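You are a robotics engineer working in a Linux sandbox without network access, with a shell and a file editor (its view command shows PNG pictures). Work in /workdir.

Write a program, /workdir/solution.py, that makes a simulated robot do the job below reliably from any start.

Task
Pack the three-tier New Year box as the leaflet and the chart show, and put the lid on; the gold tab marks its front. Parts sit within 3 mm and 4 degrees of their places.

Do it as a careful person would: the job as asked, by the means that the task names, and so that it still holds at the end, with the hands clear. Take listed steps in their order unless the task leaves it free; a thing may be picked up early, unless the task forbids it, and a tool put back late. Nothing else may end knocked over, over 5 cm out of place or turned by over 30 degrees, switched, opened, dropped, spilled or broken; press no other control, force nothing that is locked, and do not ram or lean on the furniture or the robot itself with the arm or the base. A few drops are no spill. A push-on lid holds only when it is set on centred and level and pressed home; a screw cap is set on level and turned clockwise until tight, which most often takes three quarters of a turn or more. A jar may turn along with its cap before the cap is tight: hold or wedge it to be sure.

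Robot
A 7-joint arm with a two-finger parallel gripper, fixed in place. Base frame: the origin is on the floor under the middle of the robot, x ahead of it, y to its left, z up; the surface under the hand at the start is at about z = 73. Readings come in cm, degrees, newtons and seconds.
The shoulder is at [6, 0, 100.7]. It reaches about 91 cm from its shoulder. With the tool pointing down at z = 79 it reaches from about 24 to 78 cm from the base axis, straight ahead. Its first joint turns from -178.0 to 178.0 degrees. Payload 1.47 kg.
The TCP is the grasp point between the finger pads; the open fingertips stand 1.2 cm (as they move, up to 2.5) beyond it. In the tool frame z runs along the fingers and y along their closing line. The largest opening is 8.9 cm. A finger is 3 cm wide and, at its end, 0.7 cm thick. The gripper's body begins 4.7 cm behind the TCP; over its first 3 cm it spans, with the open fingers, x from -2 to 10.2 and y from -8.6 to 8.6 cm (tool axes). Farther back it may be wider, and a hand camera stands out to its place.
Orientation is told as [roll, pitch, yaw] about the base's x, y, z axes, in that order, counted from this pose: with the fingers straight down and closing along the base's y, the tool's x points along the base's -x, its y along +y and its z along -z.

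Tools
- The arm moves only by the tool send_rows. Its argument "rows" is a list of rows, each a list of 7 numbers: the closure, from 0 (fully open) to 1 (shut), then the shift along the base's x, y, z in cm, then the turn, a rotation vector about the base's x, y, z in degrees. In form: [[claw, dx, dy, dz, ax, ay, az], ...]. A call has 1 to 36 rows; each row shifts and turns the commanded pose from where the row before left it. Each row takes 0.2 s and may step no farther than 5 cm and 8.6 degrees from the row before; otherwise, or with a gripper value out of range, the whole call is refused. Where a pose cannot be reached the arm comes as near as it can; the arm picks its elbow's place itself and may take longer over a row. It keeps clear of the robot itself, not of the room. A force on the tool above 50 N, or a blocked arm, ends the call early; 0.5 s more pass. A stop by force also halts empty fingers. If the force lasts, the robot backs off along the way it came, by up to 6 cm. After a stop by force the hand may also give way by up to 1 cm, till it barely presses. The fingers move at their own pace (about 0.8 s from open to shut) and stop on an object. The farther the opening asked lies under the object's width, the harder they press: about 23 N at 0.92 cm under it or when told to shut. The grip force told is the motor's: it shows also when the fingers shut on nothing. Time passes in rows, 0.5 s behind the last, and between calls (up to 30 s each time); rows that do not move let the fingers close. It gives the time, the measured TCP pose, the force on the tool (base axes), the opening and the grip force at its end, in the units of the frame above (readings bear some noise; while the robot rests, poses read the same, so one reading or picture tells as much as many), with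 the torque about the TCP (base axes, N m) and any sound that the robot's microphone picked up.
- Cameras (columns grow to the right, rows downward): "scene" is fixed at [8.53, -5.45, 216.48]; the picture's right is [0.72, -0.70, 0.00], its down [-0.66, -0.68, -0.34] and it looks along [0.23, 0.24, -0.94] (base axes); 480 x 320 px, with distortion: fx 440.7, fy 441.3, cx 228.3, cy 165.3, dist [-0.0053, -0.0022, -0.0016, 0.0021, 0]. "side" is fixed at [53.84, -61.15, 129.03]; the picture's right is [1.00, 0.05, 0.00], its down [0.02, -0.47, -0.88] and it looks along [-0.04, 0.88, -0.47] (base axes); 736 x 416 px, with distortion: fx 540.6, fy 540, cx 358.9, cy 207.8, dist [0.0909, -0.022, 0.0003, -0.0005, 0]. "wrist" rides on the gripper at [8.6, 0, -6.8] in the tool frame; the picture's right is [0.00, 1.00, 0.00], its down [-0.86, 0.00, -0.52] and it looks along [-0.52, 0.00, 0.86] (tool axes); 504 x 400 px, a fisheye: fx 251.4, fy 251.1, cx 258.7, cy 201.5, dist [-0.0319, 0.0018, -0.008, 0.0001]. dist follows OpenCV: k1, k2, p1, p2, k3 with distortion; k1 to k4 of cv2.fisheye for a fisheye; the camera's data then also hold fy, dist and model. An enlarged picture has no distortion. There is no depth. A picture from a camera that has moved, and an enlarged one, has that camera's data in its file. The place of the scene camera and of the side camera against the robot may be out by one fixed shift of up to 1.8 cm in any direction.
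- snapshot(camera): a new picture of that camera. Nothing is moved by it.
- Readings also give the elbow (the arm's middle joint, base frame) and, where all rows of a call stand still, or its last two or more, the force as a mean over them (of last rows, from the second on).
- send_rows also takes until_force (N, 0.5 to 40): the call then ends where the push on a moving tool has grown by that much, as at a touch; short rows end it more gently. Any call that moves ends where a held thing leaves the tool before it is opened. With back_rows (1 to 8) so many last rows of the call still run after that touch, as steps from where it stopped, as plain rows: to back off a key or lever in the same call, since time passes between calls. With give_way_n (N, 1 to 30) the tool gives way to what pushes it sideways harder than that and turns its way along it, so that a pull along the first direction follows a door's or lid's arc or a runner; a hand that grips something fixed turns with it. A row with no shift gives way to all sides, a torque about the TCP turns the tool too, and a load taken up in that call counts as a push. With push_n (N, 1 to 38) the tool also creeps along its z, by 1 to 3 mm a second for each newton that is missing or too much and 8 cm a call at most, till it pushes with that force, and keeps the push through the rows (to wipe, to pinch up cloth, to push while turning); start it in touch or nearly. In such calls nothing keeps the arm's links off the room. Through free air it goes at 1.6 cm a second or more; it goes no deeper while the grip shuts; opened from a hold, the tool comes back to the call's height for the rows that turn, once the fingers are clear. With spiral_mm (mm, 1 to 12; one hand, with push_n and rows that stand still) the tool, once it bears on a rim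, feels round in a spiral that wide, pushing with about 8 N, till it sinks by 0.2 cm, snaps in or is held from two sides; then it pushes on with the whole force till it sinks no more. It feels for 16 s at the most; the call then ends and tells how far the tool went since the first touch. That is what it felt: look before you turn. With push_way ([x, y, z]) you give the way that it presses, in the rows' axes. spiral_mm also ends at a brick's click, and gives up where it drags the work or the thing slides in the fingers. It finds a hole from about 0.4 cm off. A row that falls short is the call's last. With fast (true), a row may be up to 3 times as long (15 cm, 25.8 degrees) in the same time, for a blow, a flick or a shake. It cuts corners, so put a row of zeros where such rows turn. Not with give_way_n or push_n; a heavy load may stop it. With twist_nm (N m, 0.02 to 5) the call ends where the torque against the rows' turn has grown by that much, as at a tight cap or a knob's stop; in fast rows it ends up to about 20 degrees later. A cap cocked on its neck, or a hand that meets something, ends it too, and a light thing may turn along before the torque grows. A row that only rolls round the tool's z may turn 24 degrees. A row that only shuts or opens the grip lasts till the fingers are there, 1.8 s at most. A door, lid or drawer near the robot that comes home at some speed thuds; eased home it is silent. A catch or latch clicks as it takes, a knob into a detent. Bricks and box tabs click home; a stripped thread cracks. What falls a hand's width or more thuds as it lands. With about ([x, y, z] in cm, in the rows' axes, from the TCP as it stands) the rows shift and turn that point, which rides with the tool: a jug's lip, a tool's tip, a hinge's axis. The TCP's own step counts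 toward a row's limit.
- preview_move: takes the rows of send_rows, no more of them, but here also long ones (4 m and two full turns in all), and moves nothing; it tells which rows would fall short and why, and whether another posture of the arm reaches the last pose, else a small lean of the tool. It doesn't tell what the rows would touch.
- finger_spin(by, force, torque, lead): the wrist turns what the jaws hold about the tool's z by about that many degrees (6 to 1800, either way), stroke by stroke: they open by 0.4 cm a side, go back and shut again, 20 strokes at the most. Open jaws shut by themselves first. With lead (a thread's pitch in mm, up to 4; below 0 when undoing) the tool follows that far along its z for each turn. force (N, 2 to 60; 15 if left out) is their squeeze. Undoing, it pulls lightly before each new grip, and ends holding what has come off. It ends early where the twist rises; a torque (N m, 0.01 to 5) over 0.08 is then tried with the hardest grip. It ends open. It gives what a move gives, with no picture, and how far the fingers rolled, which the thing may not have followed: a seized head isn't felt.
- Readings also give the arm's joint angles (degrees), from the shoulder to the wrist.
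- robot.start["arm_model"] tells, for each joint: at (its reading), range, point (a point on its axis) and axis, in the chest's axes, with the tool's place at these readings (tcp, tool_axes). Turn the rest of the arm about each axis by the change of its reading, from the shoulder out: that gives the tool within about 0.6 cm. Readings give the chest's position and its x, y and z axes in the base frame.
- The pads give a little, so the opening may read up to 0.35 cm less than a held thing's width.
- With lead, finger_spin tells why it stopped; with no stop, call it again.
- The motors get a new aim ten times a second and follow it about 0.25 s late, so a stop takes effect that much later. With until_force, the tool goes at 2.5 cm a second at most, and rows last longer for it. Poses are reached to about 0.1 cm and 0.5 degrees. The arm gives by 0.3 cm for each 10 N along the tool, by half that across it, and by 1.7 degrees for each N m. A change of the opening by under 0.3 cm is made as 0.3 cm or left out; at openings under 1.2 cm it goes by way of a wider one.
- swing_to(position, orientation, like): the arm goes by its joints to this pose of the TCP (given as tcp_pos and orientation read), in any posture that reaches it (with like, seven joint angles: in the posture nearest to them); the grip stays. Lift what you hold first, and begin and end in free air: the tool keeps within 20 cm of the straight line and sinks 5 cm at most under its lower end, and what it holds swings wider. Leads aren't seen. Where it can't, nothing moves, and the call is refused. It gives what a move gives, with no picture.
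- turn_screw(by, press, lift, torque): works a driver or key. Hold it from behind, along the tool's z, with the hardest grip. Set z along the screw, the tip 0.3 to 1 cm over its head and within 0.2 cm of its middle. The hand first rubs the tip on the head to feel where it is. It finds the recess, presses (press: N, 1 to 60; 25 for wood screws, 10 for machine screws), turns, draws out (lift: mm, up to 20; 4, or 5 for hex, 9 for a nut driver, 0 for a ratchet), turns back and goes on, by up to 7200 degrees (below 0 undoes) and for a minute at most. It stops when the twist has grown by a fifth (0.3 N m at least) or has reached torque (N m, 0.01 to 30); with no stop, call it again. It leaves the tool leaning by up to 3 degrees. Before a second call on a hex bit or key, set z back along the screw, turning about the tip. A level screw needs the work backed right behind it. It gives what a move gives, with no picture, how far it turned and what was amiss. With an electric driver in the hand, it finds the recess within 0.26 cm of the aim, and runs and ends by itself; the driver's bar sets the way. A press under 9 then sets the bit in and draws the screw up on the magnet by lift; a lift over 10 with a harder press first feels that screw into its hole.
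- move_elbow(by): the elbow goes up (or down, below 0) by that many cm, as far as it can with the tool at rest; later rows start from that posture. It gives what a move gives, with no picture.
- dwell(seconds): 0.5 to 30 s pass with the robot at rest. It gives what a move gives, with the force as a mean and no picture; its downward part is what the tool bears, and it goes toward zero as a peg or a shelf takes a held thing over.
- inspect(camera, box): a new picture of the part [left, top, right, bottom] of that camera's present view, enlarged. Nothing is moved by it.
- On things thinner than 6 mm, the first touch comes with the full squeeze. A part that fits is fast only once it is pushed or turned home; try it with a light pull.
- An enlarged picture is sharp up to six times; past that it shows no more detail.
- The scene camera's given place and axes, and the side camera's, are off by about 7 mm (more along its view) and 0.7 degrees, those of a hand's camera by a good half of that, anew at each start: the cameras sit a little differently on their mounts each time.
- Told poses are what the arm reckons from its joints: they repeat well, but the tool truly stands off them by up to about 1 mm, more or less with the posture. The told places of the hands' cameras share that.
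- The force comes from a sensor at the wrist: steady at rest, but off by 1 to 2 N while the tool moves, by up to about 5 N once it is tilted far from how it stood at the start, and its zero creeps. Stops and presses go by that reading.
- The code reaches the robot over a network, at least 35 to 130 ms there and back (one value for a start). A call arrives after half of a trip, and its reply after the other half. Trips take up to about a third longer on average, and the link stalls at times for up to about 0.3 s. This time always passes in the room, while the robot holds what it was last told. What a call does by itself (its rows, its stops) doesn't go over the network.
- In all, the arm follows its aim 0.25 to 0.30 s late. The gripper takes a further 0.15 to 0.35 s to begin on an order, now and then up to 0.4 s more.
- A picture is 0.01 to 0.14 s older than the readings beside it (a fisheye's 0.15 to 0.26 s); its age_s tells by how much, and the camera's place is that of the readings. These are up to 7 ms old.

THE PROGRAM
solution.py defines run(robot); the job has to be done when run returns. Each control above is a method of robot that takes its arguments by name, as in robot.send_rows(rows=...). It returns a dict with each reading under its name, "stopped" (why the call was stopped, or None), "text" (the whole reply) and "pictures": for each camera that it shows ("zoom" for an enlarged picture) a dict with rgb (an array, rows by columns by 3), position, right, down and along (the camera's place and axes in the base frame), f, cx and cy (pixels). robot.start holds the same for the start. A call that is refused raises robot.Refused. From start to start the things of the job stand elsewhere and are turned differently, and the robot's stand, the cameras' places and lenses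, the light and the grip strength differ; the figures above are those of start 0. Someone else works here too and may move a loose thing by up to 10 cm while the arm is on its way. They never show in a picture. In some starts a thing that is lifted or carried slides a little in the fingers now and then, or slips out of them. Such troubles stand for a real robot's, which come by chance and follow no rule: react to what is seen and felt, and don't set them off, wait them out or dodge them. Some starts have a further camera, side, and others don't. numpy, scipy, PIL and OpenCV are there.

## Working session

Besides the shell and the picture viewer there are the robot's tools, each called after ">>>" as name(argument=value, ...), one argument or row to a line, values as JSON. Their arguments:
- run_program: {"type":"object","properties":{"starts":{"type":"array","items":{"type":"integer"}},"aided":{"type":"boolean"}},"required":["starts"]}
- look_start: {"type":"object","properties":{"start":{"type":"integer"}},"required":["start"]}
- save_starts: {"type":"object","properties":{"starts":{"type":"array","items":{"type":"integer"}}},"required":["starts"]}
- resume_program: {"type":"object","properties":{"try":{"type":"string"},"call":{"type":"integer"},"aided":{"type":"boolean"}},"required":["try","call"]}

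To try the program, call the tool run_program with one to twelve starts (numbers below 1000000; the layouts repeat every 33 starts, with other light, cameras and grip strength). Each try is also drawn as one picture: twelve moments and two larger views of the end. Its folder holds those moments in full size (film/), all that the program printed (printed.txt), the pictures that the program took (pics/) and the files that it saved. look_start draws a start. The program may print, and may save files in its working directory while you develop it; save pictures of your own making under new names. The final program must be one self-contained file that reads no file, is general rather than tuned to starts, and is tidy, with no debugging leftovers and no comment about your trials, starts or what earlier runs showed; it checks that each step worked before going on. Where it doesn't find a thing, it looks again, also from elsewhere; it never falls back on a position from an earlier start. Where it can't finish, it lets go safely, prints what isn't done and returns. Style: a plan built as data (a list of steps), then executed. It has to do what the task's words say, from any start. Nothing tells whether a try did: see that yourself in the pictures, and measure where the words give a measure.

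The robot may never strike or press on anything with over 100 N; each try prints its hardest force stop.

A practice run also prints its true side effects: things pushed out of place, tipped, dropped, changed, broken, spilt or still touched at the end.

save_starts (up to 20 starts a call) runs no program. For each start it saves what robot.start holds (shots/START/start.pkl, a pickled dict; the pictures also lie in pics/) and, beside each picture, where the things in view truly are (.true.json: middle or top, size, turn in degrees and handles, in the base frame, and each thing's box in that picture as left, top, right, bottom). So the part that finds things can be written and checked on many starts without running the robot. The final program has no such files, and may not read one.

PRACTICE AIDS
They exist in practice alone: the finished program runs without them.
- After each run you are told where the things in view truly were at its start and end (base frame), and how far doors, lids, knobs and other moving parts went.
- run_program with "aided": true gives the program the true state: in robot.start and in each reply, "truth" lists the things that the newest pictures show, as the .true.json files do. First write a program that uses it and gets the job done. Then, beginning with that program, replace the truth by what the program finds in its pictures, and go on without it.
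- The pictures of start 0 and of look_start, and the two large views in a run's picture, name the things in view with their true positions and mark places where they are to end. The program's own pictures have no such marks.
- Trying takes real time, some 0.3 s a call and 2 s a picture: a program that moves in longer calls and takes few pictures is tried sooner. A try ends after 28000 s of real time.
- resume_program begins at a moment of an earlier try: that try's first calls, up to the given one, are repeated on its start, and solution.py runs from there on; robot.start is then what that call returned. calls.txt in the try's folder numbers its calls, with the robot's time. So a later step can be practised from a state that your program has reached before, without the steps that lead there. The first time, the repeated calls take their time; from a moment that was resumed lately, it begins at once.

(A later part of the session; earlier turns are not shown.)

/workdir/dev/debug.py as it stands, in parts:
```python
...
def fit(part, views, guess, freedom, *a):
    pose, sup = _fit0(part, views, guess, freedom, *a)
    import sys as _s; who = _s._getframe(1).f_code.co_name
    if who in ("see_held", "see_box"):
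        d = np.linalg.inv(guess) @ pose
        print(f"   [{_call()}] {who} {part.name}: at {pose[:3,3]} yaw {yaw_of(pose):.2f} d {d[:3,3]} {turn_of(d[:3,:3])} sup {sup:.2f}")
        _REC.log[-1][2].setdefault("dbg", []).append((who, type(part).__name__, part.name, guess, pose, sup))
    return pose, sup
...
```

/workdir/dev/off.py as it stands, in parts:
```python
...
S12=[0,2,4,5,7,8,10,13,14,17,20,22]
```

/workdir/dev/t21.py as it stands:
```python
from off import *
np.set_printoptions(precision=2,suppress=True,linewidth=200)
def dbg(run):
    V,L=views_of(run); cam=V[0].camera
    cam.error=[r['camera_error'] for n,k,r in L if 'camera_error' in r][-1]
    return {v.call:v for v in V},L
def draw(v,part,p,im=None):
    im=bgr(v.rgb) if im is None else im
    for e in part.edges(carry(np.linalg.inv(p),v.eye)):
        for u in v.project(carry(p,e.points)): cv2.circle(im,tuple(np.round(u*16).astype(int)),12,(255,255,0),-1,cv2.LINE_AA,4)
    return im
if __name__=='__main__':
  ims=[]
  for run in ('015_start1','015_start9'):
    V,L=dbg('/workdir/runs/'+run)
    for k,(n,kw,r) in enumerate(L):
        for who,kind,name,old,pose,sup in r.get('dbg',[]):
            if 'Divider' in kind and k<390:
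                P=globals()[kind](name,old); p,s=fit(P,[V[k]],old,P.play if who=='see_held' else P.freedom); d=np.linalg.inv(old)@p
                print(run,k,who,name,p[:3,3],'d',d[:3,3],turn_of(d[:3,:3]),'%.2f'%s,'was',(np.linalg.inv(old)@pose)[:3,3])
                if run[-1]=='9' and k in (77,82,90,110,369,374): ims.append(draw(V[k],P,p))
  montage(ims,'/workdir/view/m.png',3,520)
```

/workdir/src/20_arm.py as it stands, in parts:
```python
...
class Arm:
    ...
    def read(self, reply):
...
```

View /workdir/view/m.png

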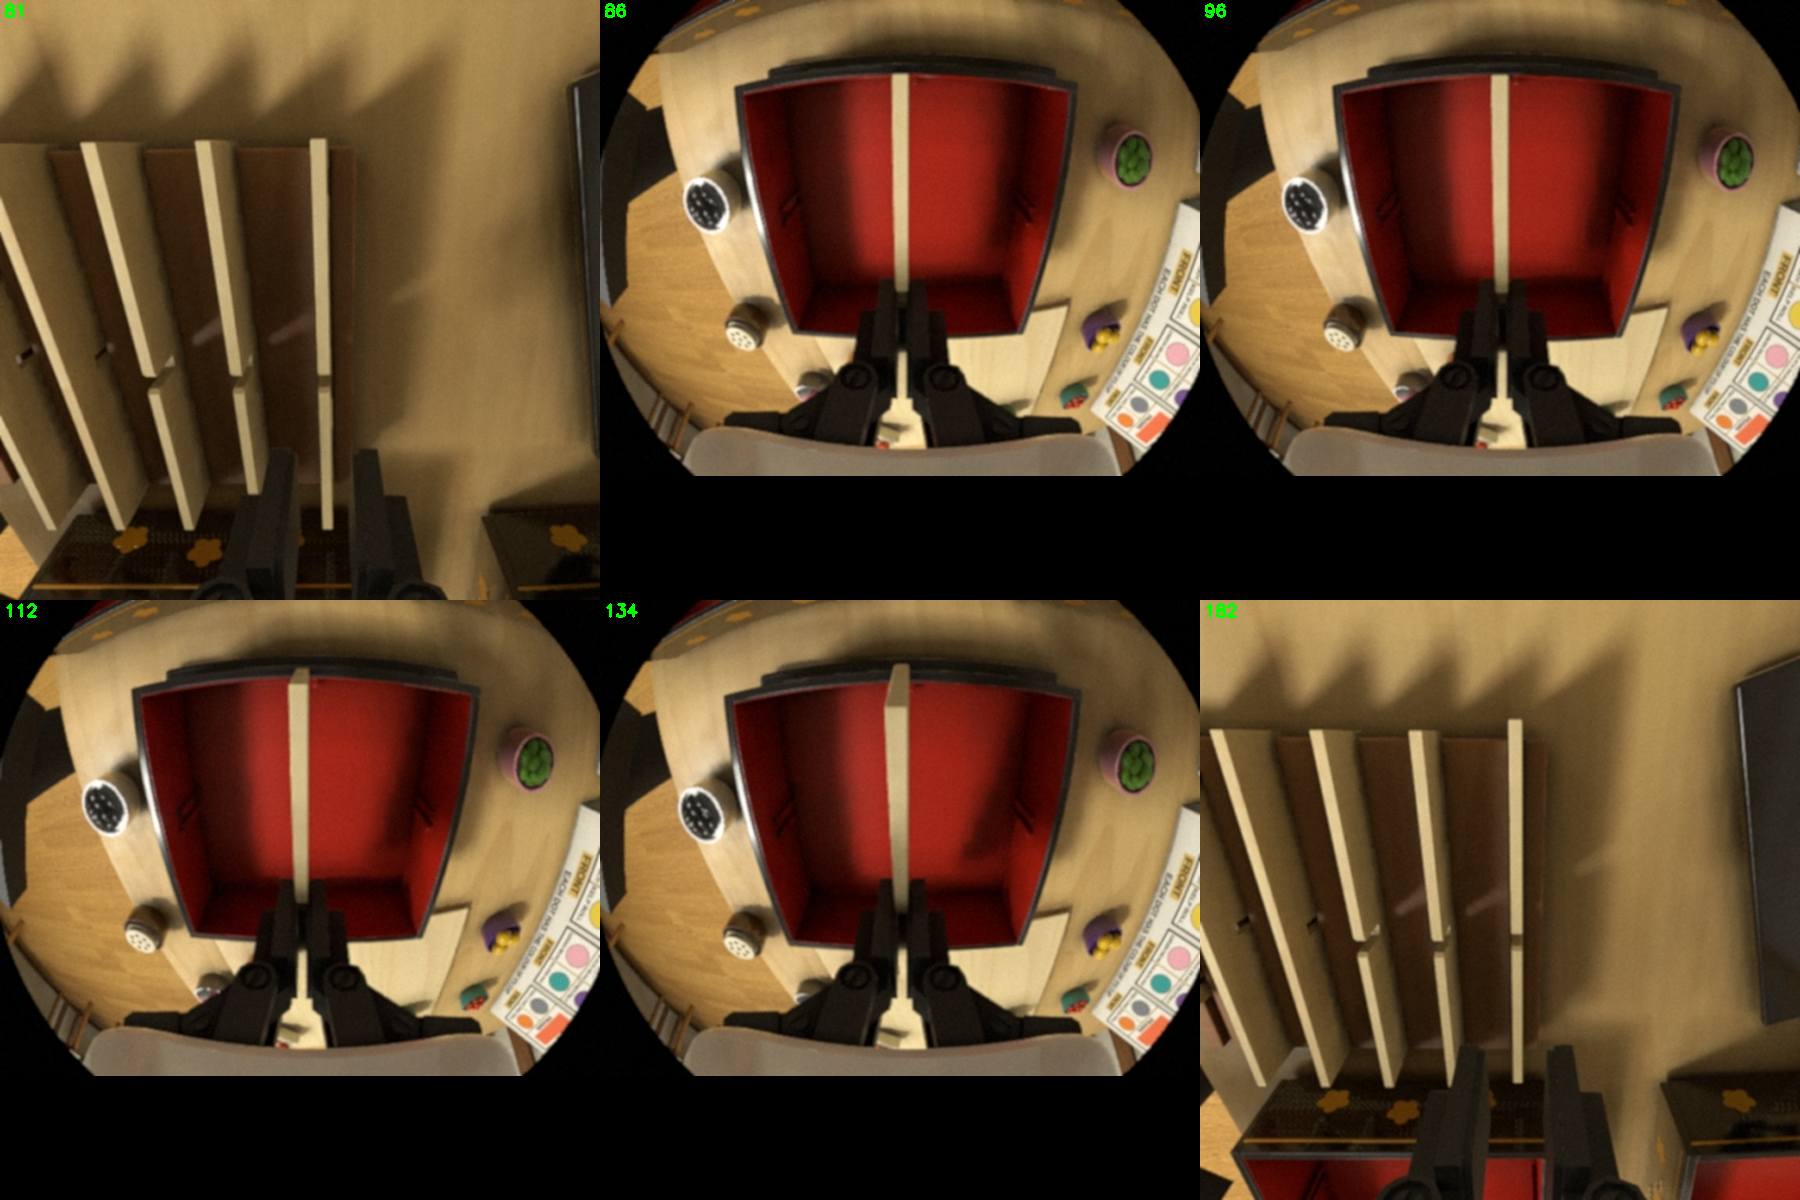

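```bash
cd /workdir; cat > dev/taps.py <<'EOF'
import sys,re,glob
for run in sorted(glob.glob(f'/workdir/runs/{sys.argv[1]}*')):
    print('==',run.split('/')[-1])
    cur=[];out=[]
    for l in open(run+'/printed.txt'):
        m=re.search(r'\[(\d+)\] lower f([\d.]+): (\S+) over',l)
        if m and m[2]=='3.0': cur.append(m[3])
        m=re.search(r'see_held .*? d \[(.*?)\] \[(.*?)\]',l)
        if m: cur.append('|'+','.join(m[1].split())+'|')
        m=re.match(r'(.*?): (off .*|the .*|there .*)',l)
        if m:
            n=sum(not c.startswith('|') for c in cur)
            if (len(sys.argv)>2 and sys.argv[2] in m[1]) or (len(sys.argv)==2 and n>1): print('  ',m[1][:24].ljust(24),' '.join(cur)[:150],'->',m[2][:60])
            cur=[]
EOF
python3 dev/taps.py 016 divider
```

```text
== 016_start0
   first lower divider      |0.08,-0.03,0.2| 5.55 5.48 3.46 |-0.03,0.01,0.16| 5.63 5.45 5.25 5.02 4.80 4.63 |-0.22,0.,0.45| 4.79 4.61 4.36 4.36 4.16 3.90 3.94 3.75 3.83 |0.04,0.0 -> the first lower divider does not go in
   first lower divider      3.99 3.94 2.94 2.94 2.87 2.85 2.86 2.86 2.31 -> the fingers did not get hold of the first lower divider
   first lower divider       -> the fingers did not get hold of the first lower divider
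   first lower divider       -> the fingers did not get hold of the first lower divider
   first lower divider       -> the fingers did not get hold of the first lower divider
   first lower divider       -> the fingers did not get hold of the first lower divider
   first lower divider       -> the fingers did not get hold of the first lower divider
   first lower divider       -> the fingers did not get hold of the first lower divider
== 016_start10
   first lower divider      |-0.02,0.,0.07| 0.66 -> off [-0.08  0.02  0.06] turn [ 0.  0. -0.] support 1.00
   first crossing divider   |-0.01,-0.04,0.05| 0.62 -> off [ 0.17 -0.05  0.28] turn [0.  0.  0.1] support 1.00
   second lower divider     |0.01,-0.01,0.11| 0.69 -> off [-0.05 -0.09  0.07] turn [ 0.  -0.  -0.1] support 1.00
   second crossing divider  |-0.02,-0.04,0.06| 5.51 3.43 0.61 -> off [-0.01 -0.06  0.07] turn [-0. -0.  0.] support 1.00
   third lower divider      |0.01,-0.01,0.1| 0.69 -> off [-0.01 -0.06 -0.33] turn [-0.  -0.  -0.2] support 1.00
   short divider            |-0.,-0.03,0.09| 3.61 3.55 0.73 -> off [-0.05 -0.01  0.05] turn [ 0.   0.  -0.6] support 1.00
== 016_start13
   first lower divider      |0.,-0.01,0.02| 0.61 -> off [ 0.12 -0.02  0.19] turn [0.  0.  0.2] support 1.00
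   first crossing divider   |-0.01,0.02,0.03| 5.54 5.54 5.50 |0.01,-0.,0.06| 0.68 -> off [-0.09  0.01  0.07] turn [ 0.   0.  -0.2] support 1.00
   second lower divider     |-0.,-0.01,0.04| 5.39 5.36 5.42 |0.,0.,0.05| 5.33 5.30 5.23 5.26 5.23 5.24 |0.,-0.01,0.07| 5.28 5.24 5.27 5.23 5.18 5.16 3.29 3.73 4.12 |0.,0.,0.01| 3 -> off [0.11 0.01 0.31] turn [-0.  0.  0.] support 1.00
   second crossing divider  |0.,0.03,0.05| 0.64 -> off [ 0.26 -0.03  0.25] turn [0.  0.  0.1] support 0.90
   third lower divider      |-0.,-0.01,0.05| 5.48 0.60 -> off [0.11 0.02 0.25] turn [-0.   0.   0.1] support 1.00
   short divider            |-0.,0.04,0.06| 0.64 -> off [-0.03  0.01  0.04] turn [ 0.  -0.   0.1] support 1.00
== 016_start14
   first lower divider      |-0.,-0.01,0.26| 0.80 -> off [-0.   -0.07  0.13] turn [0. 0. 0.] support 1.00
   first crossing divider   |-0.02,0.,0.13| 0.79 -> off [ 0.17 -0.05  0.34] turn [0.  0.  0.2] support 0.99
   second lower divider     |-0.02,-0.,0.2| 0.81 -> off [ 0.18 -0.07  0.32] turn [-0.   0.  -0.1] support 1.00
   second crossing divider  |-0.02,-0.01,0.21| 0.72 -> off [0.19 0.01 0.35] turn [0.  0.  0.1] support 1.00
   third lower divider      |-0.02,0.01,0.19| 0.82 -> off [ 0.16 -0.07  0.38] turn [0.  0.  0.1] support 1.00
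   short divider             -> the short divider slipped out of the fingers
== 016_start17
   first lower divider      |0.06,-0.01,0.17| 0.80 -> off [ 0.15 -0.04  0.24] turn [ 0.   0.  -0.3] support 1.00
   first crossing divider   |-0.,0.,0.11| 0.73 -> off [-0.11 -0.06  0.07] turn [0.  0.  0.1] support 1.00
   second lower divider     |0.03,0.03,0.16| 0.70 -> off [ 0.13 -0.09  0.33] turn [-0.  -0.  -0.1] support 1.00
   second crossing divider  |-0.02,0.01,0.11| 0.73 -> off [ 0.14 -0.04  0.29] turn [ 0.  -0.  -0.3] support 1.00
   third lower divider      |0.02,0.,0.16| 0.74 -> off [ 0.15 -0.05  0.27] turn [-0.  -0.   0.2] support 0.99
   short divider            |-0.,-0.,0.12| 0.76 -> off [-0.    0.01  0.05] turn [ 0. -0. -0.] support 1.00
== 016_start2
   first lower divider      |-0.04,-0.03,0.24| 3.66 3.53 0.81 -> off [0.16 0.   0.36] turn [0.  0.  0.1] support 0.99
   first crossing divider   |-0.03,-0.08,0.38| 5.81 3.86 1.04 -> off [ 0.13 -0.07  0.36] turn [ 0.   0.  -0.2] support 1.00
   second lower divider     |0.03,-0.05,0.3| 0.87 -> off [0.15 0.01 0.3 ] turn [-0.  0. -0.] support 0.99
   second crossing divider  |-0.04,-0.07,0.36| 3.80 3.82 0.94 -> off [ 0.19 -0.01  0.34] turn [-0.   0.   0.3] support 1.00
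   third lower divider      |0.01,-0.04,0.34| 0.93 -> off [ 0.18 -0.05  0.31] turn [ 0.   0.  -0.3] support 1.00
   short divider            |-0.,-0.05,0.16| 0.61 -> off [-0.04 -0.01  0.04] turn [ 0.   0.  -0.6] support 1.00
== 016_start20
   first lower divider      |0.14,-0.05,0.31| 3.79 0.89 -> off [ 0.13 -0.02  0.34] turn [0.  0.  0.1] support 1.00
   first crossing divider   |-0.02,-0.02,0.27| 0.86 -> off [ 0.16 -0.01  0.19] turn [0.  0.  0.3] support 1.00
   second lower divider     |0.12,-0.05,0.32| 0.87 -> off [0.12 0.   0.31] turn [0.  0.  0.2] support 1.00
   second crossing divider  |-0.01,-0.02,0.24| 0.84 -> off [ 0.16 -0.    0.21] turn [ 0.  0. -0.] support 1.00
   third lower divider      |0.13,-0.04,0.34| 0.79 -> off [ 0.12 -0.03  0.29] turn [-0.  0. -0.] support 1.00
   short divider            |-0.,-0.04,0.17| 0.60 -> off [-0.03 -0.06  0.06] turn [ 0.   0.  -0.3] support 1.00
== 016_start22
   first lower divider      |-0.,-0.01,0.01| 5.38 0.57 -> off [ 0.15 -0.04  0.18] turn [ 0.   0.  -0.2] support 1.00
   first crossing divider   |0.05,-0.02,0.05| 2.32 2.30 2.28 |0.01,0.,0.| 0.69 -> off [ 0.14 -0.    0.15] turn [ 0.  0. -0.] support 1.00
   second lower divider     |-0.,-0.01,0.07| 5.42 5.38 0.57 -> off [ 0.13 -0.06  0.18] turn [ 0. -0. -0.] support 1.00
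   second crossing divider  |0.05,-0.03,0.07| 0.69 -> off [ 0.15 -0.04  0.22] turn [ 0.  -0.  -0.1] support 1.00
   third lower divider      |-0.,-0.03,0.07| 5.52 5.44 0.61 -> off [0.15 0.01 0.22] turn [ 0. -0. -0.] support 1.00
   short divider            |-0.,-0.05,0.06| 2.22 0.63 -> off [-0.08 -0.05  0.04] turn [ 0.   0.  -0.6] support 0.99
== 016_start4
   first lower divider      |0.03,0.01,0.2| 0.78 -> off [ 0.13 -0.04  0.31] turn [ 0.   0.  -0.2] support 0.99
   first crossing divider   |0.04,-0.02,0.17| 3.76 0.79 -> off [ 0.   -0.04  0.07] turn [ 0.   0.  -0.3] support 1.00
   second lower divider     |0.09,-0.,0.11| 3.41 0.68 -> off [ 0.14 -0.01  0.28] turn [-0.   0.  -0.1] support 0.99
   second crossing divider  |0.,-0.01,-0.09| 5.20 5.18 5.16 |0.,0.,-0.1| 5.02 5.03 5.00 4.96 4.98 4.90 |-0.02,0.,-0.09| 4.84 4.82 4.79 4.79 4.77 4.77 4.78 4.75 4.72 |-0.,0.,-0.02 -> the second crossing divider does not go in
   second crossing divider  3.26 2.22 2.21 2.15 2.14 2.07 2.06 2.08 1.53 -> the fingers did not get hold of the second crossing divider
   second crossing divider   -> the fingers did not get hold of the second crossing divider
   second crossing divider   -> the second crossing divider slipped out of the fingers
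== 016_start5
   first lower divider      |0.01,-0.03,0.07| 3.40 0.60 -> off [ 0.15 -0.01  0.43] turn [0.  0.  0.2] support 1.00
   first crossing divider   |0.06,-0.01,0.27| 2.39 0.78 -> off [-0.01  0.02  0.03] turn [ 0.  0. -0.] support 1.00
== 016_start7
   first lower divider      |-0.06,-0.03,0.05| 0.71 -> off [-0.03 -0.    0.09] turn [ 0.  0. -0.] support 0.99
   first crossing divider   |-0.07,-0.04,0.04| 3.49 3.46 0.59 -> off [ 0.34 -0.04  0.24] turn [0.  0.  0.1] support 0.90
== 016_start8
   first lower divider      |0.01,-0.02,0.23| 3.74 0.82 -> off [ 0.17 -0.04  0.43] turn [0.  0.  0.3] support 1.00
   first crossing divider   |-0.,-0.01,0.16| 3.54 0.72 -> off [ 0.02  0.02 -0.12] turn [0.  0.  0.2] support 1.00
   second lower divider     |0.01,-0.04,0.24| 5.62 0.88 -> off [ 0.18 -0.01  0.33] turn [-0.   0.   0.1] support 1.00
   second crossing divider  |-0.03,-0.01,0.06| 0.69 -> off [ 0.02 -0.02  0.06] turn [ 0.  -0.   0.4] support 1.00
   third lower divider      |0.02,-0.04,0.23| 5.66 3.66 0.82 -> off [-0.18 -0.03 -0.17] turn [-0.  -0.   0.3] support 0.99
   short divider            |-0.,-0.04,0.18| 0.61 -> off [ 0.08 -0.08  0.  ] turn [-0.  0.  0.] support 1.00
```

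```bash
cd /workdir/dev; cat > t22.py <<'EOF'
from t21 import *
import re
rows=[]
for s in S12:
    run=f'/workdir/runs/016_start{s}'; V,L=dbg(run)
    txt=open(run+'/printed.txt').read()
    low={int(m[1]):(float(m[2]),np.array(m[3].split(),float),np.array(m[4].split(),float)) for m in re.finditer(r'\[(\d+)\] lower f3.0: (\S+) over; side \[(.*?)\] \[(.*?)\]',txt)}
    for k,(n,kw,r) in enumerate(L):
        D=r.get('dbg',[])
        if len(D)>=2 and D[0][0]=='see_held' and D[0][1] in('Divider','CrossDivider'):
            who,kind,name,old,pose,sup=D[0]; box=D[1][4]
            P=globals()[kind](name,old); p,sp=fit(P,[V[k]],old,(0.6,0.1,0.4,0,0.3,0.5))
            d=np.linalg.inv(pose)@p
            taps=[];j=k+2
            while j in low: taps.append(low[j]); j+=2
            print(s,k,name[:16],'free-used',d[:3,3],'old->free',(np.linalg.inv(old)@p)[:3,3],' '.join('%.1f'%t[0] for t in taps[:6]))
EOF
python3 t22.py
```

```text
0 86 first lower divi free-used [ 0.    0.   -0.03] old->free [ 0.09 -0.03  0.17] 5.5 5.5 3.5
0 96 first lower divi free-used [-0.    0.    0.02] old->free [-0.04  0.01  0.19] 5.6 5.5 5.2 5.0 4.8 4.6
0 112 first lower divi free-used [-0.01  0.   -0.01] old->free [-0.23  0.    0.44] 4.8 4.6 4.4 4.4 4.2 3.9
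0 134 first lower divi free-used [ 0.4   0.   -0.01] old->free [0.44 0.01 0.36] 3.8 3.8 3.6 3.6 3.5 3.4
2 87 first lower divi free-used [-0.   -0.    0.01] old->free [-0.04 -0.03  0.25] 3.7 3.5 0.8
2 106 first crossing d free-used [-0.01 -0.    0.07] old->free [-0.04 -0.08  0.45] 5.8 3.9 1.0
2 277 second lower div free-used [ 0.   -0.   -0.02] old->free [ 0.03 -0.05  0.28] 0.9
2 292 second crossing  free-used [-0.01 -0.    0.1 ] old->free [-0.06 -0.07  0.46] 3.8 3.8 0.9
2 397 third lower divi free-used [ 0.  0. -0.] old->free [ 0.01 -0.04  0.34] 0.9
4 88 first lower divi free-used [ 0. -0. -0.] old->free [0.03 0.01 0.2 ] 0.8
4 103 first crossing d free-used [ 0.01 -0.   -0.06] old->free [ 0.05 -0.02  0.11] 3.8 0.8
4 277 second lower div free-used [ 0.01 -0.01  0.02] old->free [ 0.1  -0.01  0.13] 3.4 0.7
4 294 second crossing  free-used [ 0.   -0.01 -0.01] old->free [ 0.   -0.02 -0.1 ] 5.2 5.2 5.2
4 304 second crossing  free-used [ 0.   -0.   -0.01] old->free [ 0.   -0.   -0.11] 5.0 5.0 5.0 5.0 5.0 4.9
4 320 second crossing  free-used [-0.   -0.    0.02] old->free [-0.03  0.   -0.07] 4.8 4.8 4.8 4.8 4.8 4.8
4 342 second crossing  free-used [ 0.   -0.   -0.01] old->free [-0.    0.   -0.03] 4.6 4.6 4.6 4.6 4.6 4.5
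5 82 first lower divi free-used [ 0. -0. -0.] old->free [ 0.01 -0.03  0.07] 3.4 0.6
5 99 first crossing d free-used [ 0.02  0.   -0.11] old->free [ 0.08 -0.01  0.15] 2.4 0.8
7 86 first lower divi free-used [-0.   -0.    0.04] old->free [-0.06 -0.03  0.09] 0.7
7 101 first crossing d free-used [-0.02 -0.01  0.14] old->free [-0.09 -0.05  0.18] 3.5 3.5 0.6
8 87 first lower divi free-used [ 0. -0.  0.] old->free [ 0.01 -0.02  0.24] 3.7 0.8
8 104 first crossing d free-used [-0.01 -0.01  0.05] old->free [-0.01 -0.02  0.21] 3.5 0.7
8 282 second lower div free-used [ 0. -0.  0.] old->free [ 0.01 -0.04  0.25] 5.6 0.9
8 299 second crossing  free-used [-0.03 -0.01  0.15] old->free [-0.06 -0.02  0.21] 0.7
8 400 third lower divi free-used [ 0. -0. -0.] old->free [ 0.02 -0.05  0.23] 5.7 3.7 0.8
10 86 first lower divi free-used [-0.   -0.    0.02] old->free [-0.02  0.    0.09] 0.7
10 101 first crossing d free-used [-0.    0.    0.03] old->free [-0.01 -0.04  0.08] 0.6
10 281 second lower div free-used [ 0. -0.  0.] old->free [ 0.01 -0.02  0.11] 0.7
10 298 second crossing  free-used [-0.01 -0.    0.05] old->free [-0.03 -0.04  0.11] 5.5 3.4 0.6
10 403 third lower divi free-used [-0.   -0.    0.01] old->free [ 0.01 -0.01  0.1 ] 0.7
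13 87 first lower divi free-used [ 0.  0. -0.] old->free [ 0.   -0.01  0.02] 0.6
13 102 first crossing d free-used [-0.  0. -0.] old->free [-0.01  0.02  0.03] 5.5 5.5 5.5
13 112 first crossing d free-used [ 0.  0. -0.] old->free [ 0.01 -0.    0.06] 0.7
13 322 second lower div free-used [-0. -0. -0.] old->free [-0.   -0.01  0.04] 5.4 5.4 5.4
13 332 second lower div free-used [ 0. -0. -0.] old->free [0.   0.   0.04] 5.3 5.3 5.2 5.3 5.2 5.2
13 348 second lower div free-used [ 0.  0. -0.] old->free [ 0.   -0.01  0.07] 5.3 5.2 5.3 5.2 5.2 5.2
13 370 second lower div free-used [0. 0. 0.] old->free [0.   0.   0.01] 3.6 0.7
13 387 second crossing  free-used [ 0. -0. -0.] old->free [0.   0.03 0.05] 0.6
13 490 third lower divi free-used [-0. -0.  0.] old->free [-0.   -0.01  0.05] 5.5 0.6
14 88 first lower divi free-used [-0. -0.  0.] old->free [-0.   -0.01  0.26] 0.8
14 103 first crossing d free-used [-0.01 -0.    0.03] old->free [-0.03  0.    0.17] 0.8
14 262 second lower div free-used [-0.  0. -0.] old->free [-0.02 -0.    0.2 ] 0.8
14 277 second crossing  free-used [-0.01 -0.    0.03] old->free [-0.02 -0.01  0.24] 0.7
14 388 third lower divi free-used [-0.   -0.    0.01] old->free [-0.02  0.01  0.2 ] 0.8
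17 116 first lower divi free-used [ 0.    0.   -0.01] old->free [ 0.06 -0.    0.16] 0.8
17 131 first crossing d free-used [-0.   -0.    0.03] old->free [-0.    0.    0.14] 0.7
17 292 second lower div free-used [ 0.   -0.    0.01] old->free [0.03 0.03 0.17] 0.7
17 307 second crossing  free-used [-0.01  0.    0.05] old->free [-0.02  0.01  0.16] 0.7
17 408 third lower divi free-used [ 0.   -0.    0.02] old->free [0.02 0.   0.18] 0.7
20 86 first lower divi free-used [ 0.01  0.   -0.01] old->free [ 0.14 -0.05  0.3 ] 3.8 0.9
20 103 first crossing d free-used [-0.   -0.    0.03] old->free [-0.02 -0.02  0.3 ] 0.9
20 312 second lower div free-used [ 0.01 -0.    0.04] old->free [ 0.13 -0.05  0.36] 0.9
20 327 second crossing  free-used [-0.   -0.    0.01] old->free [-0.02 -0.03  0.25] 0.8
20 428 third lower divi free-used [0.01 0.   0.02] old->free [ 0.14 -0.04  0.36] 0.8
22 82 first lower divi free-used [-0. -0.  0.] old->free [-0.   -0.01  0.01] 5.4 0.6
22 99 first crossing d free-used [ 0.01  0.   -0.05] old->free [ 0.06 -0.02 -0.01] 2.3 2.3 2.3
22 109 first crossing d free-used [ 0.    0.   -0.02] old->free [ 0.01  0.   -0.02] 0.7
22 261 second lower div free-used [-0.  0.  0.] old->free [-0.   -0.01  0.07] 5.4 5.4 0.6
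22 280 second crossing  free-used [ 0.01 -0.   -0.06] old->free [ 0.06 -0.03  0.01] 0.7
22 381 third lower divi free-used [-0.01  0.   -0.  ] old->free [-0.01 -0.03  0.06] 5.5 5.4 0.6
```

```bash
cd /workdir; python3 dev/taps.py 016 tier; python3 dev/taps.py 016 lid;  python3 dev/taps.py 016 tray; python3 dev/taps.py 016 | grep -v "divider\|tier\|lid\|tray"
```

```text
== 016_start0
== 016_start10
   middle tier              1.42 |0.,-0.01,-0.1| 0.40 -> off [-0.03 -0.05 -0.02] turn [ 0.4 -0.4  0.1] support 0.99
   top tier                 |-0.01,-0.02,-0.16| 0.44 -> off [ 0.11 -0.01 -0.03] turn [ 0.4 -0.3  0. ] support 1.00
== 016_start13
   middle tier              |-0.09,-0.02,0.| 0.49 -> off [-0.01 -0.08 -0.04] turn [ 0.4 -0.4  0.2] support 1.00
   top tier                 |0.04,0.01,-0.| 0.48 -> off [-0.05 -0.   -0.06] turn [ 0.4 -0.5 -0.3] support 1.00
== 016_start14
   middle tier              1.42 |-0.05,-0.03,-0.22| 0.50 -> off [-0.02  0.08 -0.03] turn [-0.  -0.4 -0.1] support 1.00
   top tier                 |-0.05,-0.03,-0.06| 0.50 -> off [0.04 0.03 0.02] turn [ 0.  -0.2 -0.2] support 1.00
== 016_start17
   middle tier              1.64 0.38 0.36 |0.01,0.,-0.09| 0.85 0.55 -> off [-0.   -0.01 -0.04] turn [ 0.4 -0.3  0. ] support 1.00
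   top tier                 |-0.04,0.01,-0.12| 0.36 -> off [ 0.07 -0.04 -0.05] turn [ 0.4 -0.5 -0.2] support 1.00
== 016_start2
   middle tier              0.38 1.44 |-0.04,-0.,-0.17| 0.92 0.50 -> off [ 0.03 -0.02 -0.03] turn [ 0.3 -0.6 -0.3] support 0.98
   top tier                 |-0.1,-0.03,-0.03| 0.76 -> off [ 0.07  0.03 -0.07] turn [ 0.3 -0.6 -0.1] support 0.99
== 016_start20
   middle tier              1.80 1.48 0.44 |0.04,-0.07,-0.12| 0.66 -> off [-0.06  0.01 -0.04] turn [ 0.8 -0.3 -0.1] support 1.00
   top tier                 |0.11,-0.05,0.03| 0.56 -> off [-0.04  0.01 -0.05] turn [ 0.3 -0.4 -0.1] support 1.00
== 016_start22
   middle tier              1.41 1.65 |-0.05,-0.01,-0.08| 0.97 0.50 -> off [ 0.03 -0.01 -0.01] turn [ 0.3 -0.5 -0.2] support 1.00
   top tier                 |-0.05,-0.02,0.05| 0.53 -> off [-0.01 -0.02 -0.12] turn [-0.  -0.5 -0.6] support 1.00
== 016_start4
   middle tier              1.43 1.51 1.34 |-0.04,0.02,-0.12| 0.90 0.63 -> off [ 0.03  0.04 -0.01] turn [ 0.2 -0.4 -0.2] support 1.00
== 016_start5
== 016_start7
== 016_start8
   middle tier              1.39 |-0.1,-0.05,-0.05| 0.53 -> off [ 0.1   0.05 -0.01] turn [ 0.4 -0.3 -0.1] support 0.97
   top tier                 |-0.07,-0.05,-0.19| 0.67 -> off [ 0.05  0.01 -0.02] turn [ 0.6 -0.4  0.1] support 0.99
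== 016_start0
== 016_start10
   lid                      |0.04,0.01,0.06| 0.61 -> off [ 0.03 -0.07 -0.  ] turn [-0.  -0.1 -0. ] support 0.91
== 016_start13
   lid                      |0.01,0.02,0.02| 0.51 -> the arm fell short of its goal
   lid                      |0.04,0.03,0.06| 0.50 -> off [ 0.03 -0.   -0.07] turn [-0.2 -0.3  0.1] support 0.92
== 016_start14
== 016_start17
   lid                      |0.04,0.,0.12| 0.49 -> off [ 0.03 -0.11 -0.  ] turn [-0.1 -0.1 -0. ] support 0.90
== 016_start2
   lid                      |0.03,0.04,0.12| 0.52 -> the arm fell short of its goal
   lid                      |-0.02,0.03,0.06| 0.52 -> off [ 0.07 -0.06 -0.01] turn [-0.3 -0.3 -0.1] support 1.00
== 016_start20
   lid                      |0.05,-0.,0.01| 0.52 -> the arm fell short of its goal
   lid                      |0.08,0.01,0.05| 0.55 -> the arm fell short of its goal
   lid                      |0.07,-0.,0.| 0.53 -> the arm fell short of its goal
   lid                      |0.01,0.02,0.01| 0.58 -> the arm fell short of its goal
   lid                      |0.06,0.01,0.03| 0.58 -> off [ 0.01  0.04 -0.04] turn [-0.1  0.  -0. ] support 0.88
== 016_start22
   lid                       -> the lid is not where it was
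   lid                      |0.04,0.02,0.| 0.83 -> off [-0.   -0.   -0.02] turn [-0.2 -0.3 -0.1] support 0.97
== 016_start4
== 016_start5
== 016_start7
== 016_start8
   lid                      |-0.02,-0.01,0.06| 0.53 -> off [0.   0.05 0.01] turn [-0.1 -0.1  0.1] support 0.92
== 016_start0
== 016_start10
   prawn tray               |-0.01,-0.01,-0.02| 0.58 -> off [ 0.15 -0.06  0.11] turn [-0.   0.  -0.1] support 0.89
== 016_start13
   prawn tray               |0.02,0.03,0.| 0.70 -> off [ 0.07 -0.18  0.09] turn [ 0.  -0.   0.8] support 0.82
== 016_start14
== 016_start17
   prawn tray               |-0.01,0.03,-0.01| 0.70 -> off [0.07 0.03 0.09] turn [-0.  -0.   0.1] support 0.79
== 016_start2
   prawn tray               |-0.06,-0.01,0.06| 0.67 -> off [-0.   -0.02  0.17] turn [-0.   0.  -0.1] support 0.94
== 016_start20
   prawn tray               |-0.03,0.01,-0.| 0.76 -> off [-0.01 -0.02  0.08] turn [-0.  -0.  -0.6] support 0.84
== 016_start22
   prawn tray                -> the prawn tray is not where it was
   prawn tray                -> the prawn tray is not where it was
   prawn tray                -> the prawn tray is not where it was
   prawn tray                -> the prawn tray is not where it was
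   prawn tray               |-0.05,-0.04,0.01| 0.64 -> off [0.09 0.04 0.11] turn [-0.  -0.   0.3] support 0.90
== 016_start4
== 016_start5
== 016_start7
== 016_start8
   prawn tray                -> the prawn tray is not where it was
   prawn tray               |-0.02,-0.02,0.04| 0.69 -> off [-0.02 -0.01  0.04] turn [-0.   0.  -0.3] support 0.85
== 016_start0
== 016_start10
== 016_start13
   taro                     1.54 0.56 -> off [-0.01 -0.07 -0.02] turn [ 0.  0. -0.] support 0.86
   kelp roll                1.40 0.46 -> off [ 0.11  0.   -0.05] turn [0. 0. 0.] support 0.75
   salmon roe               1.39 1.54 0.36 -> the salmon roe is not where it was
== 016_start14
== 016_start17
   kelp roll                1.41 0.49 -> off [ 0.02 -0.04 -0.02] turn [0. 0. 0.] support 0.82
== 016_start2
   taro                     0.42 0.62 -> off [-0.03 -0.11 -0.02] turn [0. 0. 0.] support 0.85
   carrot                   0.46 0.56 -> off [ 0.    0.04 -0.06] turn [ 0.  0. -0.] support 0.85
== 016_start20
== 016_start22
   kelp roll                1.54 0.53 -> off [ 0.05 -0.07 -0.06] turn [ 0.  0. -0.] support 0.75
== 016_start4
== 016_start5
== 016_start7
   carrot                   1.66 0.51 -> off [ 0.09 -0.07 -0.04] turn [0. 0. 0.] support 0.86
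== 016_start8
   taro                     1.68 0.52 -> off [ 0.02 -0.05 -0.02] turn [ 0.  0. -0.] support 0.89
   fish cake                1.45 1.39 -> the fish cake is not where it was
```

```bash
cd /workdir; grep -v '^$' runs/016_start20/printed.txt | cut -c1-200 | tail -48 | head -22; sed -n '530,545p' runs/016_start20/calls.txt | cut -c1-200; echo; grep -v '^$' runs/016_start20/printed.txt | cut -c1-200 | grep -A14 "done: bottom tier: taro" 
```

```text
done: top tier: fish cake
   [495] measure Cup egg roll: at [ 43.56 -39.    76.7 ] yaw -0.0 tilt 1.8 d [ 0.04  0.05 -0.04] sup 0.83
   [497] refine Cup egg roll: at [ 43.43 -38.93  76.58] yaw -45.0 tilt 0.0 d [-0.14 -0.04 -0.12] sup 0.83
   [498] lower f4.0: 0.01 over; side [ 0.09 -0.04] [ 0.1  -0.1   0.09] F [-0.2  0.  -0.4] M [-0.01 -0.05  0.  ] roll -1 
   [502] see_box top tier: at [ 50.06 -10.81  90.42] yaw -87.97 d [ 0.03 -0.07  0.02] [0.   0.   0.01] sup 1.00
   [504] lower f3.0: 0.44 over; side [-0.05 -0.01] [ 0.2  -0.3   0.24] F [-0.1  0.4 -0.3] M [-0.06 -0.01  0.  ] roll 23 STOP
   [508] see_box top tier: at [ 50.09 -10.8   90.45] yaw -87.92 d [-0.    0.03  0.05] [0.   0.   0.04] sup 1.00
   [509] refine Cup egg roll: at [ 46.5  -14.69  88.13] yaw -42.9 tilt 0.0 d [ 0.02 -0.01 -0.06] sup 0.89
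egg roll: off [ 0.02 -0.01 -0.06] turn [-0.  0. -0.] support 0.89
done: top tier: egg roll
   [511] refine Lid lid: at [60.61 36.26 74.2 ] yaw 3.7 tilt 0.1 d [-0.04  0.06  0.25] sup 0.80
   [512] lower f4.0: -0.05 over; side [ 0.03 -0.08] [-0.22  0.13  0.13] F [-0.2  0.5 -0.7] M [-0.07 -0.04  0.  ] roll 30 
   [516] see_held lid: at [ 46.78 -10.96  92.78] yaw 2.06 d [ 0.05 -0.    0.01] [ 0.14 -0.08 -0.17] sup 0.84
   [516] see_box top tier: at [ 50.06 -10.79  90.43] yaw -87.94 d [-0.02 -0.02  0.03] [ 0.    0.   -0.02] sup 1.00
   [518] lower f3.0: 0.52 over; side [0.01 0.06] [-0.13  0.14  0.  ] F [-0.8  0.3 -0.5] M [-0.04 -0.08  0.01] roll -16 STOP
   [519] lower f12.0: 0.72 over; side [0.07 0.03] [ 0.1  0.  -0.1] F [-3.5  1.8  9.8] M [ 0.   -0.02  0.01] roll -16 
lid: the arm fell short of its goal
   [525] refine Lid lid: at [ 50.01 -10.88  90.98] yaw 2.1 tilt 0.1 d [-0.14 -0.01  0.06] sup 0.91
   [526] lower f4.0: -0.05 over; side [0.01 0.02] [ 0.09 -0.38 -0.07] F [-0.3  0.1 -0.2] M [-0.03 -0.06 -0.01] roll -16 
   [530] see_held lid: at [ 46.83 -10.89  92.76] yaw 1.98 d [0.08 0.01 0.05] [ 0.15 -0.13 -0.15] sup 0.82
   [530] see_box top tier: at [ 50.07 -10.79  90.42] yaw -87.94 d [-0.    0.01  0.02] [0. 0. 0.] sup 1.00
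   [532] lower f3.0: 0.55 over; side [-0.    0.04] [0.07 0.02 0.08] F [-0.4  0.2 -0.6] M [-0.04 -0.07 -0.01] roll -16 STOP
530 1079.1 s snapshot
531 1080.8 s send_rows
532 1084.0 s send_rows
533 1086.8 s send_rows
534 1089.1 s send_rows
535 1090.5 s send_rows
536 1091.7 s send_rows
537 1092.7 s send_rows
538 1094.0 s send_rows
539 1094.0 s inspect
540 1098.1 s send_rows
541 1100.5 s send_rows
542 1102.5 s send_rows
543 1104.1 s send_rows
544 1104.2 s snapshot
545 1105.9 s send_rows

done: bottom tier: taro
   [133] measure Cup carrot: at [ 66.51 -60.77  75.35] yaw 0.2 tilt 6.3 d [-0.29 -0.   -0.15] sup 0.82
   [137] measure Cup carrot: at [ 66.52 -60.72  75.38] yaw 0.3 tilt 8.9 d [0.01 0.05 0.03] sup 0.82
carrot: there is no room to grip the carrot
carrot: there is no room to grip the carrot
   [145] measure Cup : at [ 66.79 -60.73  75.41] yaw -0.0 tilt 0.6 d [ 0.27 -0.37 -0.69] sup 0.82
       [('carrot', 0.05), ('salmon roe', 0.52)]
   [151] measure Cup carrot: at [ 66.52 -60.73  75.39] yaw 0.3 tilt 8.1 d [-0.27  0.   -0.02] sup 0.82
carrot: there is no room to grip the carrot
   [157] measure Cup : at [ 66.74 -60.73  75.41] yaw -0.0 tilt 0.4 d [ 0.04 -0.28 -0.69] sup 0.81
       [('carrot', 0.06), ('salmon roe', 0.52)]
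   [161] measure Cup carrot: at [ 66.55 -60.75  75.47] yaw 0.0 tilt 5.8 d [-0.18 -0.02  0.06] sup 0.81
   [165] measure Cup carrot: at [ 66.53 -60.74  75.42] yaw 0.1 tilt 5.0 d [-0.02  0.01 -0.05] sup 0.83
   [167] refine Cup carrot: at [ 66.47 -60.73  75.33] yaw -45.0 tilt 5.0 d [-0.04 -0.03 -0.1 ] sup 0.84
   [168] lower f4.0: 0.10 over; side [ 0.03 -0.  ] [-0.14  0.05 -0.13] F [ 0.1  0.2 -0.1] M [-0.05 -0.07 -0.08] roll 0 
```

```bash
cd /workdir; grep -v '^$' runs/016_start5/printed.txt | cut -c1-200 | grep -A16 "done: bottom tier: carrot"; echo;  grep -v '^$' runs/016_start7/printed.txt | cut -c1-200 | grep -A16 "done: bottom tier: lotus"; echo; grep -v '^$' runs/016_start22/printed.txt | cut -c1-200 | grep -A22 "done: top tier: short"; echo; grep -v '^$' runs/016_start10/printed.txt | cut -c1-200 | grep -A22 "done: bottom tier: lotus"
```

```text
done: bottom tier: carrot
   [149] measure Cup lotus root: at [ 38.14 -43.54  76.18] yaw -0.0 tilt 23.4 d [-0.12 -0.03  0.08] sup 0.48
lotus root: the lotus root is not where it was
   [157] measure Cup : at [ 38.22 -43.52  76.14] yaw -0.0 tilt 22.9 d [-0.14 -0.09  0.04] sup 0.73
       [('lotus root', 0.41), ('taro', 0.55)]
   [161] measure Cup lotus root: at [ 38.16 -43.58  76.19] yaw -0.0 tilt 24.1 d [-0.07 -0.06  0.03] sup 0.48
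lotus root: the lotus root is not where it was
   [167] measure Cup : at [ 38.22 -43.49  76.09] yaw -0.0 tilt 22.6 d [-0.09 -0.04 -0.01] sup 0.75
       [('lotus root', 0.42), ('taro', 0.55)]
   [171] measure Cup lotus root: at [ 38.23 -43.56  76.25] yaw -0.0 tilt 23.4 d [-0.05 -0.05  0.15] sup 0.47
lotus root: the lotus root is not where it was
   [177] measure Cup : at [ 38.24 -43.52  76.03] yaw -0.0 tilt 23.2 d [-0.24 -0.06 -0.07] sup 0.76
       [('lotus root', 0.42), ('taro', 0.55)]
   [181] measure Cup lotus root: at [ 38.09 -43.54  76.17] yaw -0.0 tilt 23.7 d [-0.19 -0.02  0.07] sup 0.49
lotus root: the lotus root is not where it was
   [189] measure Cup : at [ 38.21 -43.51  76.13] yaw -0.0 tilt 23.4 d [-0.29  0.02  0.03] sup 0.75
       [('lotus root', 0.42), ('taro', 0.55)]

done: bottom tier: lotus root
   [190] measure Cup kelp roll: at [62.68  0.99 75.64] yaw -0.0 tilt 3.5 d [ 0.02 -0.14  0.17] sup 0.57
   [192] refine Cup kelp roll: at [62.59  0.96 75.59] yaw -0.0 tilt 0.0 d [-0.09 -0.02 -0.05] sup 0.44
kelp roll: the kelp roll is not where it was
   [198] measure Cup : at [62.68  1.1  75.46] yaw 0.1 tilt 4.9 d [-0.03 -0.04 -0.64] sup 0.77
       [('kelp roll', 0.05), ('black bean', 0.64)]
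   [202] measure Cup kelp roll: at [62.67  0.96 75.66] yaw 0.0 tilt 1.6 d [-0.   -0.16  0.19] sup 0.54
   [204] refine Cup kelp roll: at [62.64  0.95 75.57] yaw 0.0 tilt 0.0 d [-0.03 -0.   -0.09] sup 0.43
kelp roll: the kelp roll is not where it was
   [210] measure Cup : at [62.7   1.09 75.41] yaw 0.2 tilt 6.7 d [-0.24 -0.02 -0.69] sup 0.77
       [('kelp roll', 0.06), ('black bean', 0.64)]
   [214] measure Cup kelp roll: at [62.7   0.95 75.66] yaw -0.1 tilt 3.8 d [ 0.02 -0.16  0.24] sup 0.55
   [216] refine Cup kelp roll: at [62.62  0.91 75.58] yaw -0.1 tilt 0.0 d [-0.08 -0.04 -0.08] sup 0.41
kelp roll: the kelp roll is not where it was
   [222] measure Cup : at [62.66  1.1  75.45] yaw 0.2 tilt 6.5 d [-0.1   0.02 -0.65] sup 0.78
       [('kelp roll', 0.06), ('black bean', 0.63)]
   [226] measure Cup kelp roll: at [62.7   0.97 75.69] yaw -0.0 tilt 2.4 d [ 0.05 -0.15  0.22] sup 0.57

done: top tier: short divider in the front half
   [416] measure Tray prawn tray: at [49.11 -0.7  75.05] yaw 113.7 tilt 2.6 d [-0.01  0.1   0.05] sup 0.53
prawn tray: the prawn tray is not where it was
   [422] measure Tray : at [49.15 -0.71 74.91] yaw 113.6 tilt 0.5 d [-0.14  0.24 -1.29] sup 0.99
   [428] measure Tray prawn tray: at [49.1  -0.64 74.94] yaw 113.6 tilt 2.1 d [0.08 0.03 0.03] sup 0.54
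prawn tray: the prawn tray is not where it was
   [434] measure Tray : at [49.15 -0.71 74.87] yaw 113.7 tilt 0.7 d [-0.07  0.24 -1.33] sup 0.99
   [439] measure Tray prawn tray: at [49.16 -0.67 74.87] yaw 113.5 tilt 2.8 d [ 0.03 -0.02 -0.01] sup 0.54
prawn tray: the prawn tray is not where it was
   [445] measure Tray : at [49.12 -0.71 74.92] yaw 113.7 tilt 0.6 d [-0.34  0.34 -1.28] sup 0.99
   [451] measure Tray prawn tray: at [49.12 -0.68 74.97] yaw 113.5 tilt 1.7 d [ 0.03 -0.01  0.05] sup 0.52
prawn tray: the prawn tray is not where it was
   [457] measure Tray : at [49.17 -0.69 74.83] yaw 113.6 tilt 0.7 d [-0.37  0.33 -1.37] sup 0.99
   [462] measure Tray prawn tray: at [49.12 -0.7  75.05] yaw 113.7 tilt 3.1 d [0.01 0.05 0.22] sup 0.58
   [464] refine Tray prawn tray: at [49.01 -0.6  74.99] yaw -66.3 tilt 0.0 d [-0.14 -0.06 -0.06] sup 0.83
   [465] lower f4.0: 0.03 over; side [ 0.02 -0.02] [ 0.05 -0.   -0.13] F [-0.5 -1.9  0.3] M [ 0.18 -0.05  0.04] roll 71 STOP
   [470] see_held prawn tray: at [42.06 36.91 95.49] yaw 132.64 d [-0.05 -0.04  0.01] [-0.   -1.   -0.41] sup 0.99
   [470] see_box top tier: at [39.5  33.89 90.37] yaw -46.80 d [-0.05 -0.01 -0.03] [0.   0.   0.09] sup 1.00
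   [472] lower f3.0: 0.64 over; side [-0.06 -0.06] [ 0.4   0.2  -0.08] F [-0.3 -1.2 -1.3] M [ 0.14 -0.05  0.01] roll -92 STOP
   [476] see_box top tier: at [39.5  33.9  90.38] yaw -46.85 d [-0.01  0.   -0.02] [ 0.    0.   -0.05] sup 1.00
   [477] refine Tray prawn tray: at [42.13 36.49 87.59] yaw 133.5 tilt 0.0 d [0.09 0.04 0.11] sup 0.90
prawn tray: off [0.09 0.04 0.11] turn [-0.  -0.   0.3] support 0.90
done: top tier: prawns

done: bottom tier: lotus root
   [167] measure Cup kelp roll: at [83.82  5.49 75.75] yaw 0.1 tilt 3.9 d [-0.09  0.05  0.26] sup 0.57
   [171] measure Cup kelp roll: at [83.86  5.48 75.69] yaw -0.0 tilt 1.0 d [ 0.04 -0.01 -0.05] sup 0.62
   [173] refine Cup kelp roll: at [83.8   5.45 75.56] yaw -0.0 tilt 0.0 d [-0.06 -0.04 -0.14] sup 0.73
   [174] lower f4.0: 0.03 over; side [-0.02 -0.02] [-0.12  0.3  -0.19] F [ 0.5 -0.3  0.4] M [0.04 0.11 0.05] roll 4 
   [178] lower f3.0: 1.41 over; side [0.63 0.03] [ 0.18 -0.1  -0.18] F [ 0.6 -0.4  0.4] M [0.07 0.07 0.07] roll 12 STOP
   [184] measure Cup kelp roll: at [59.65 27.73 76.72] yaw 0.0 tilt 2.0 d [ 0.09 -0.03  0.17] sup 0.65
   [186] refine Cup kelp roll: at [59.59 27.68 76.63] yaw 30.0 tilt 0.0 d [-0.08 -0.01 -0.1 ] sup 0.49
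kelp roll: the kelp roll is not where it was
   [192] measure Cup : at [59.64 27.76 76.53] yaw 0.0 tilt 3.4 d [-0.04 -0.07  0.43] sup 0.81
       [('kelp roll', 0.17), ('egg roll', 0.69)]
   [196] measure Cup kelp roll: at [59.66 27.76 76.74] yaw 0.0 tilt 2.2 d [ 0.02 -0.01  0.21] sup 0.64
   [198] refine Cup kelp roll: at [59.59 27.67 76.59] yaw 30.0 tilt 0.0 d [-0.1  -0.05 -0.16] sup 0.50
kelp roll: the kelp roll is not where it was
   [204] measure Cup : at [59.63 27.75 76.51] yaw 0.0 tilt 3.4 d [-0.07 -0.14  0.41] sup 0.82
       [('kelp roll', 0.17), ('egg roll', 0.69)]
   [208] measure Cup kelp roll: at [59.64 27.79 76.74] yaw 0.0 tilt 1.8 d [0.02 0.02 0.23] sup 0.65
   [210] refine Cup kelp roll: at [59.6  27.68 76.61] yaw 30.0 tilt 0.0 d [-0.09 -0.07 -0.12] sup 0.55
   [211] lower f4.0: 0.13 over; side [-0.    0.06] [-0.2   0.3  -0.09] F [ 0.4 -0.9  0.2] M [0.13 0.05 0.01] roll -3 
   [215] see_box bottom tier: at [42.29 38.02 80.03] yaw -44.65 d [0.08 0.06 0.03] [0.   0.   0.11] sup 1.00
   [217] lower f3.0: 0.44 over; side [0.07 0.04] [-0.1   0.3   0.14] F [ 0.  -0.4  0.3] M [0.08 0.02 0.02] roll 42 STOP
   [221] see_box bottom tier: at [42.3  37.98 80.05] yaw -44.66 d [ 0.03 -0.02  0.05] [ 0.    0.   -0.01] sup 1.00
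   [222] refine Cup kelp roll: at [42.47 32.65 77.75] yaw 0.3 tilt 0.0 d [ 0.14 -0.06 -0.05] sup 0.78
```

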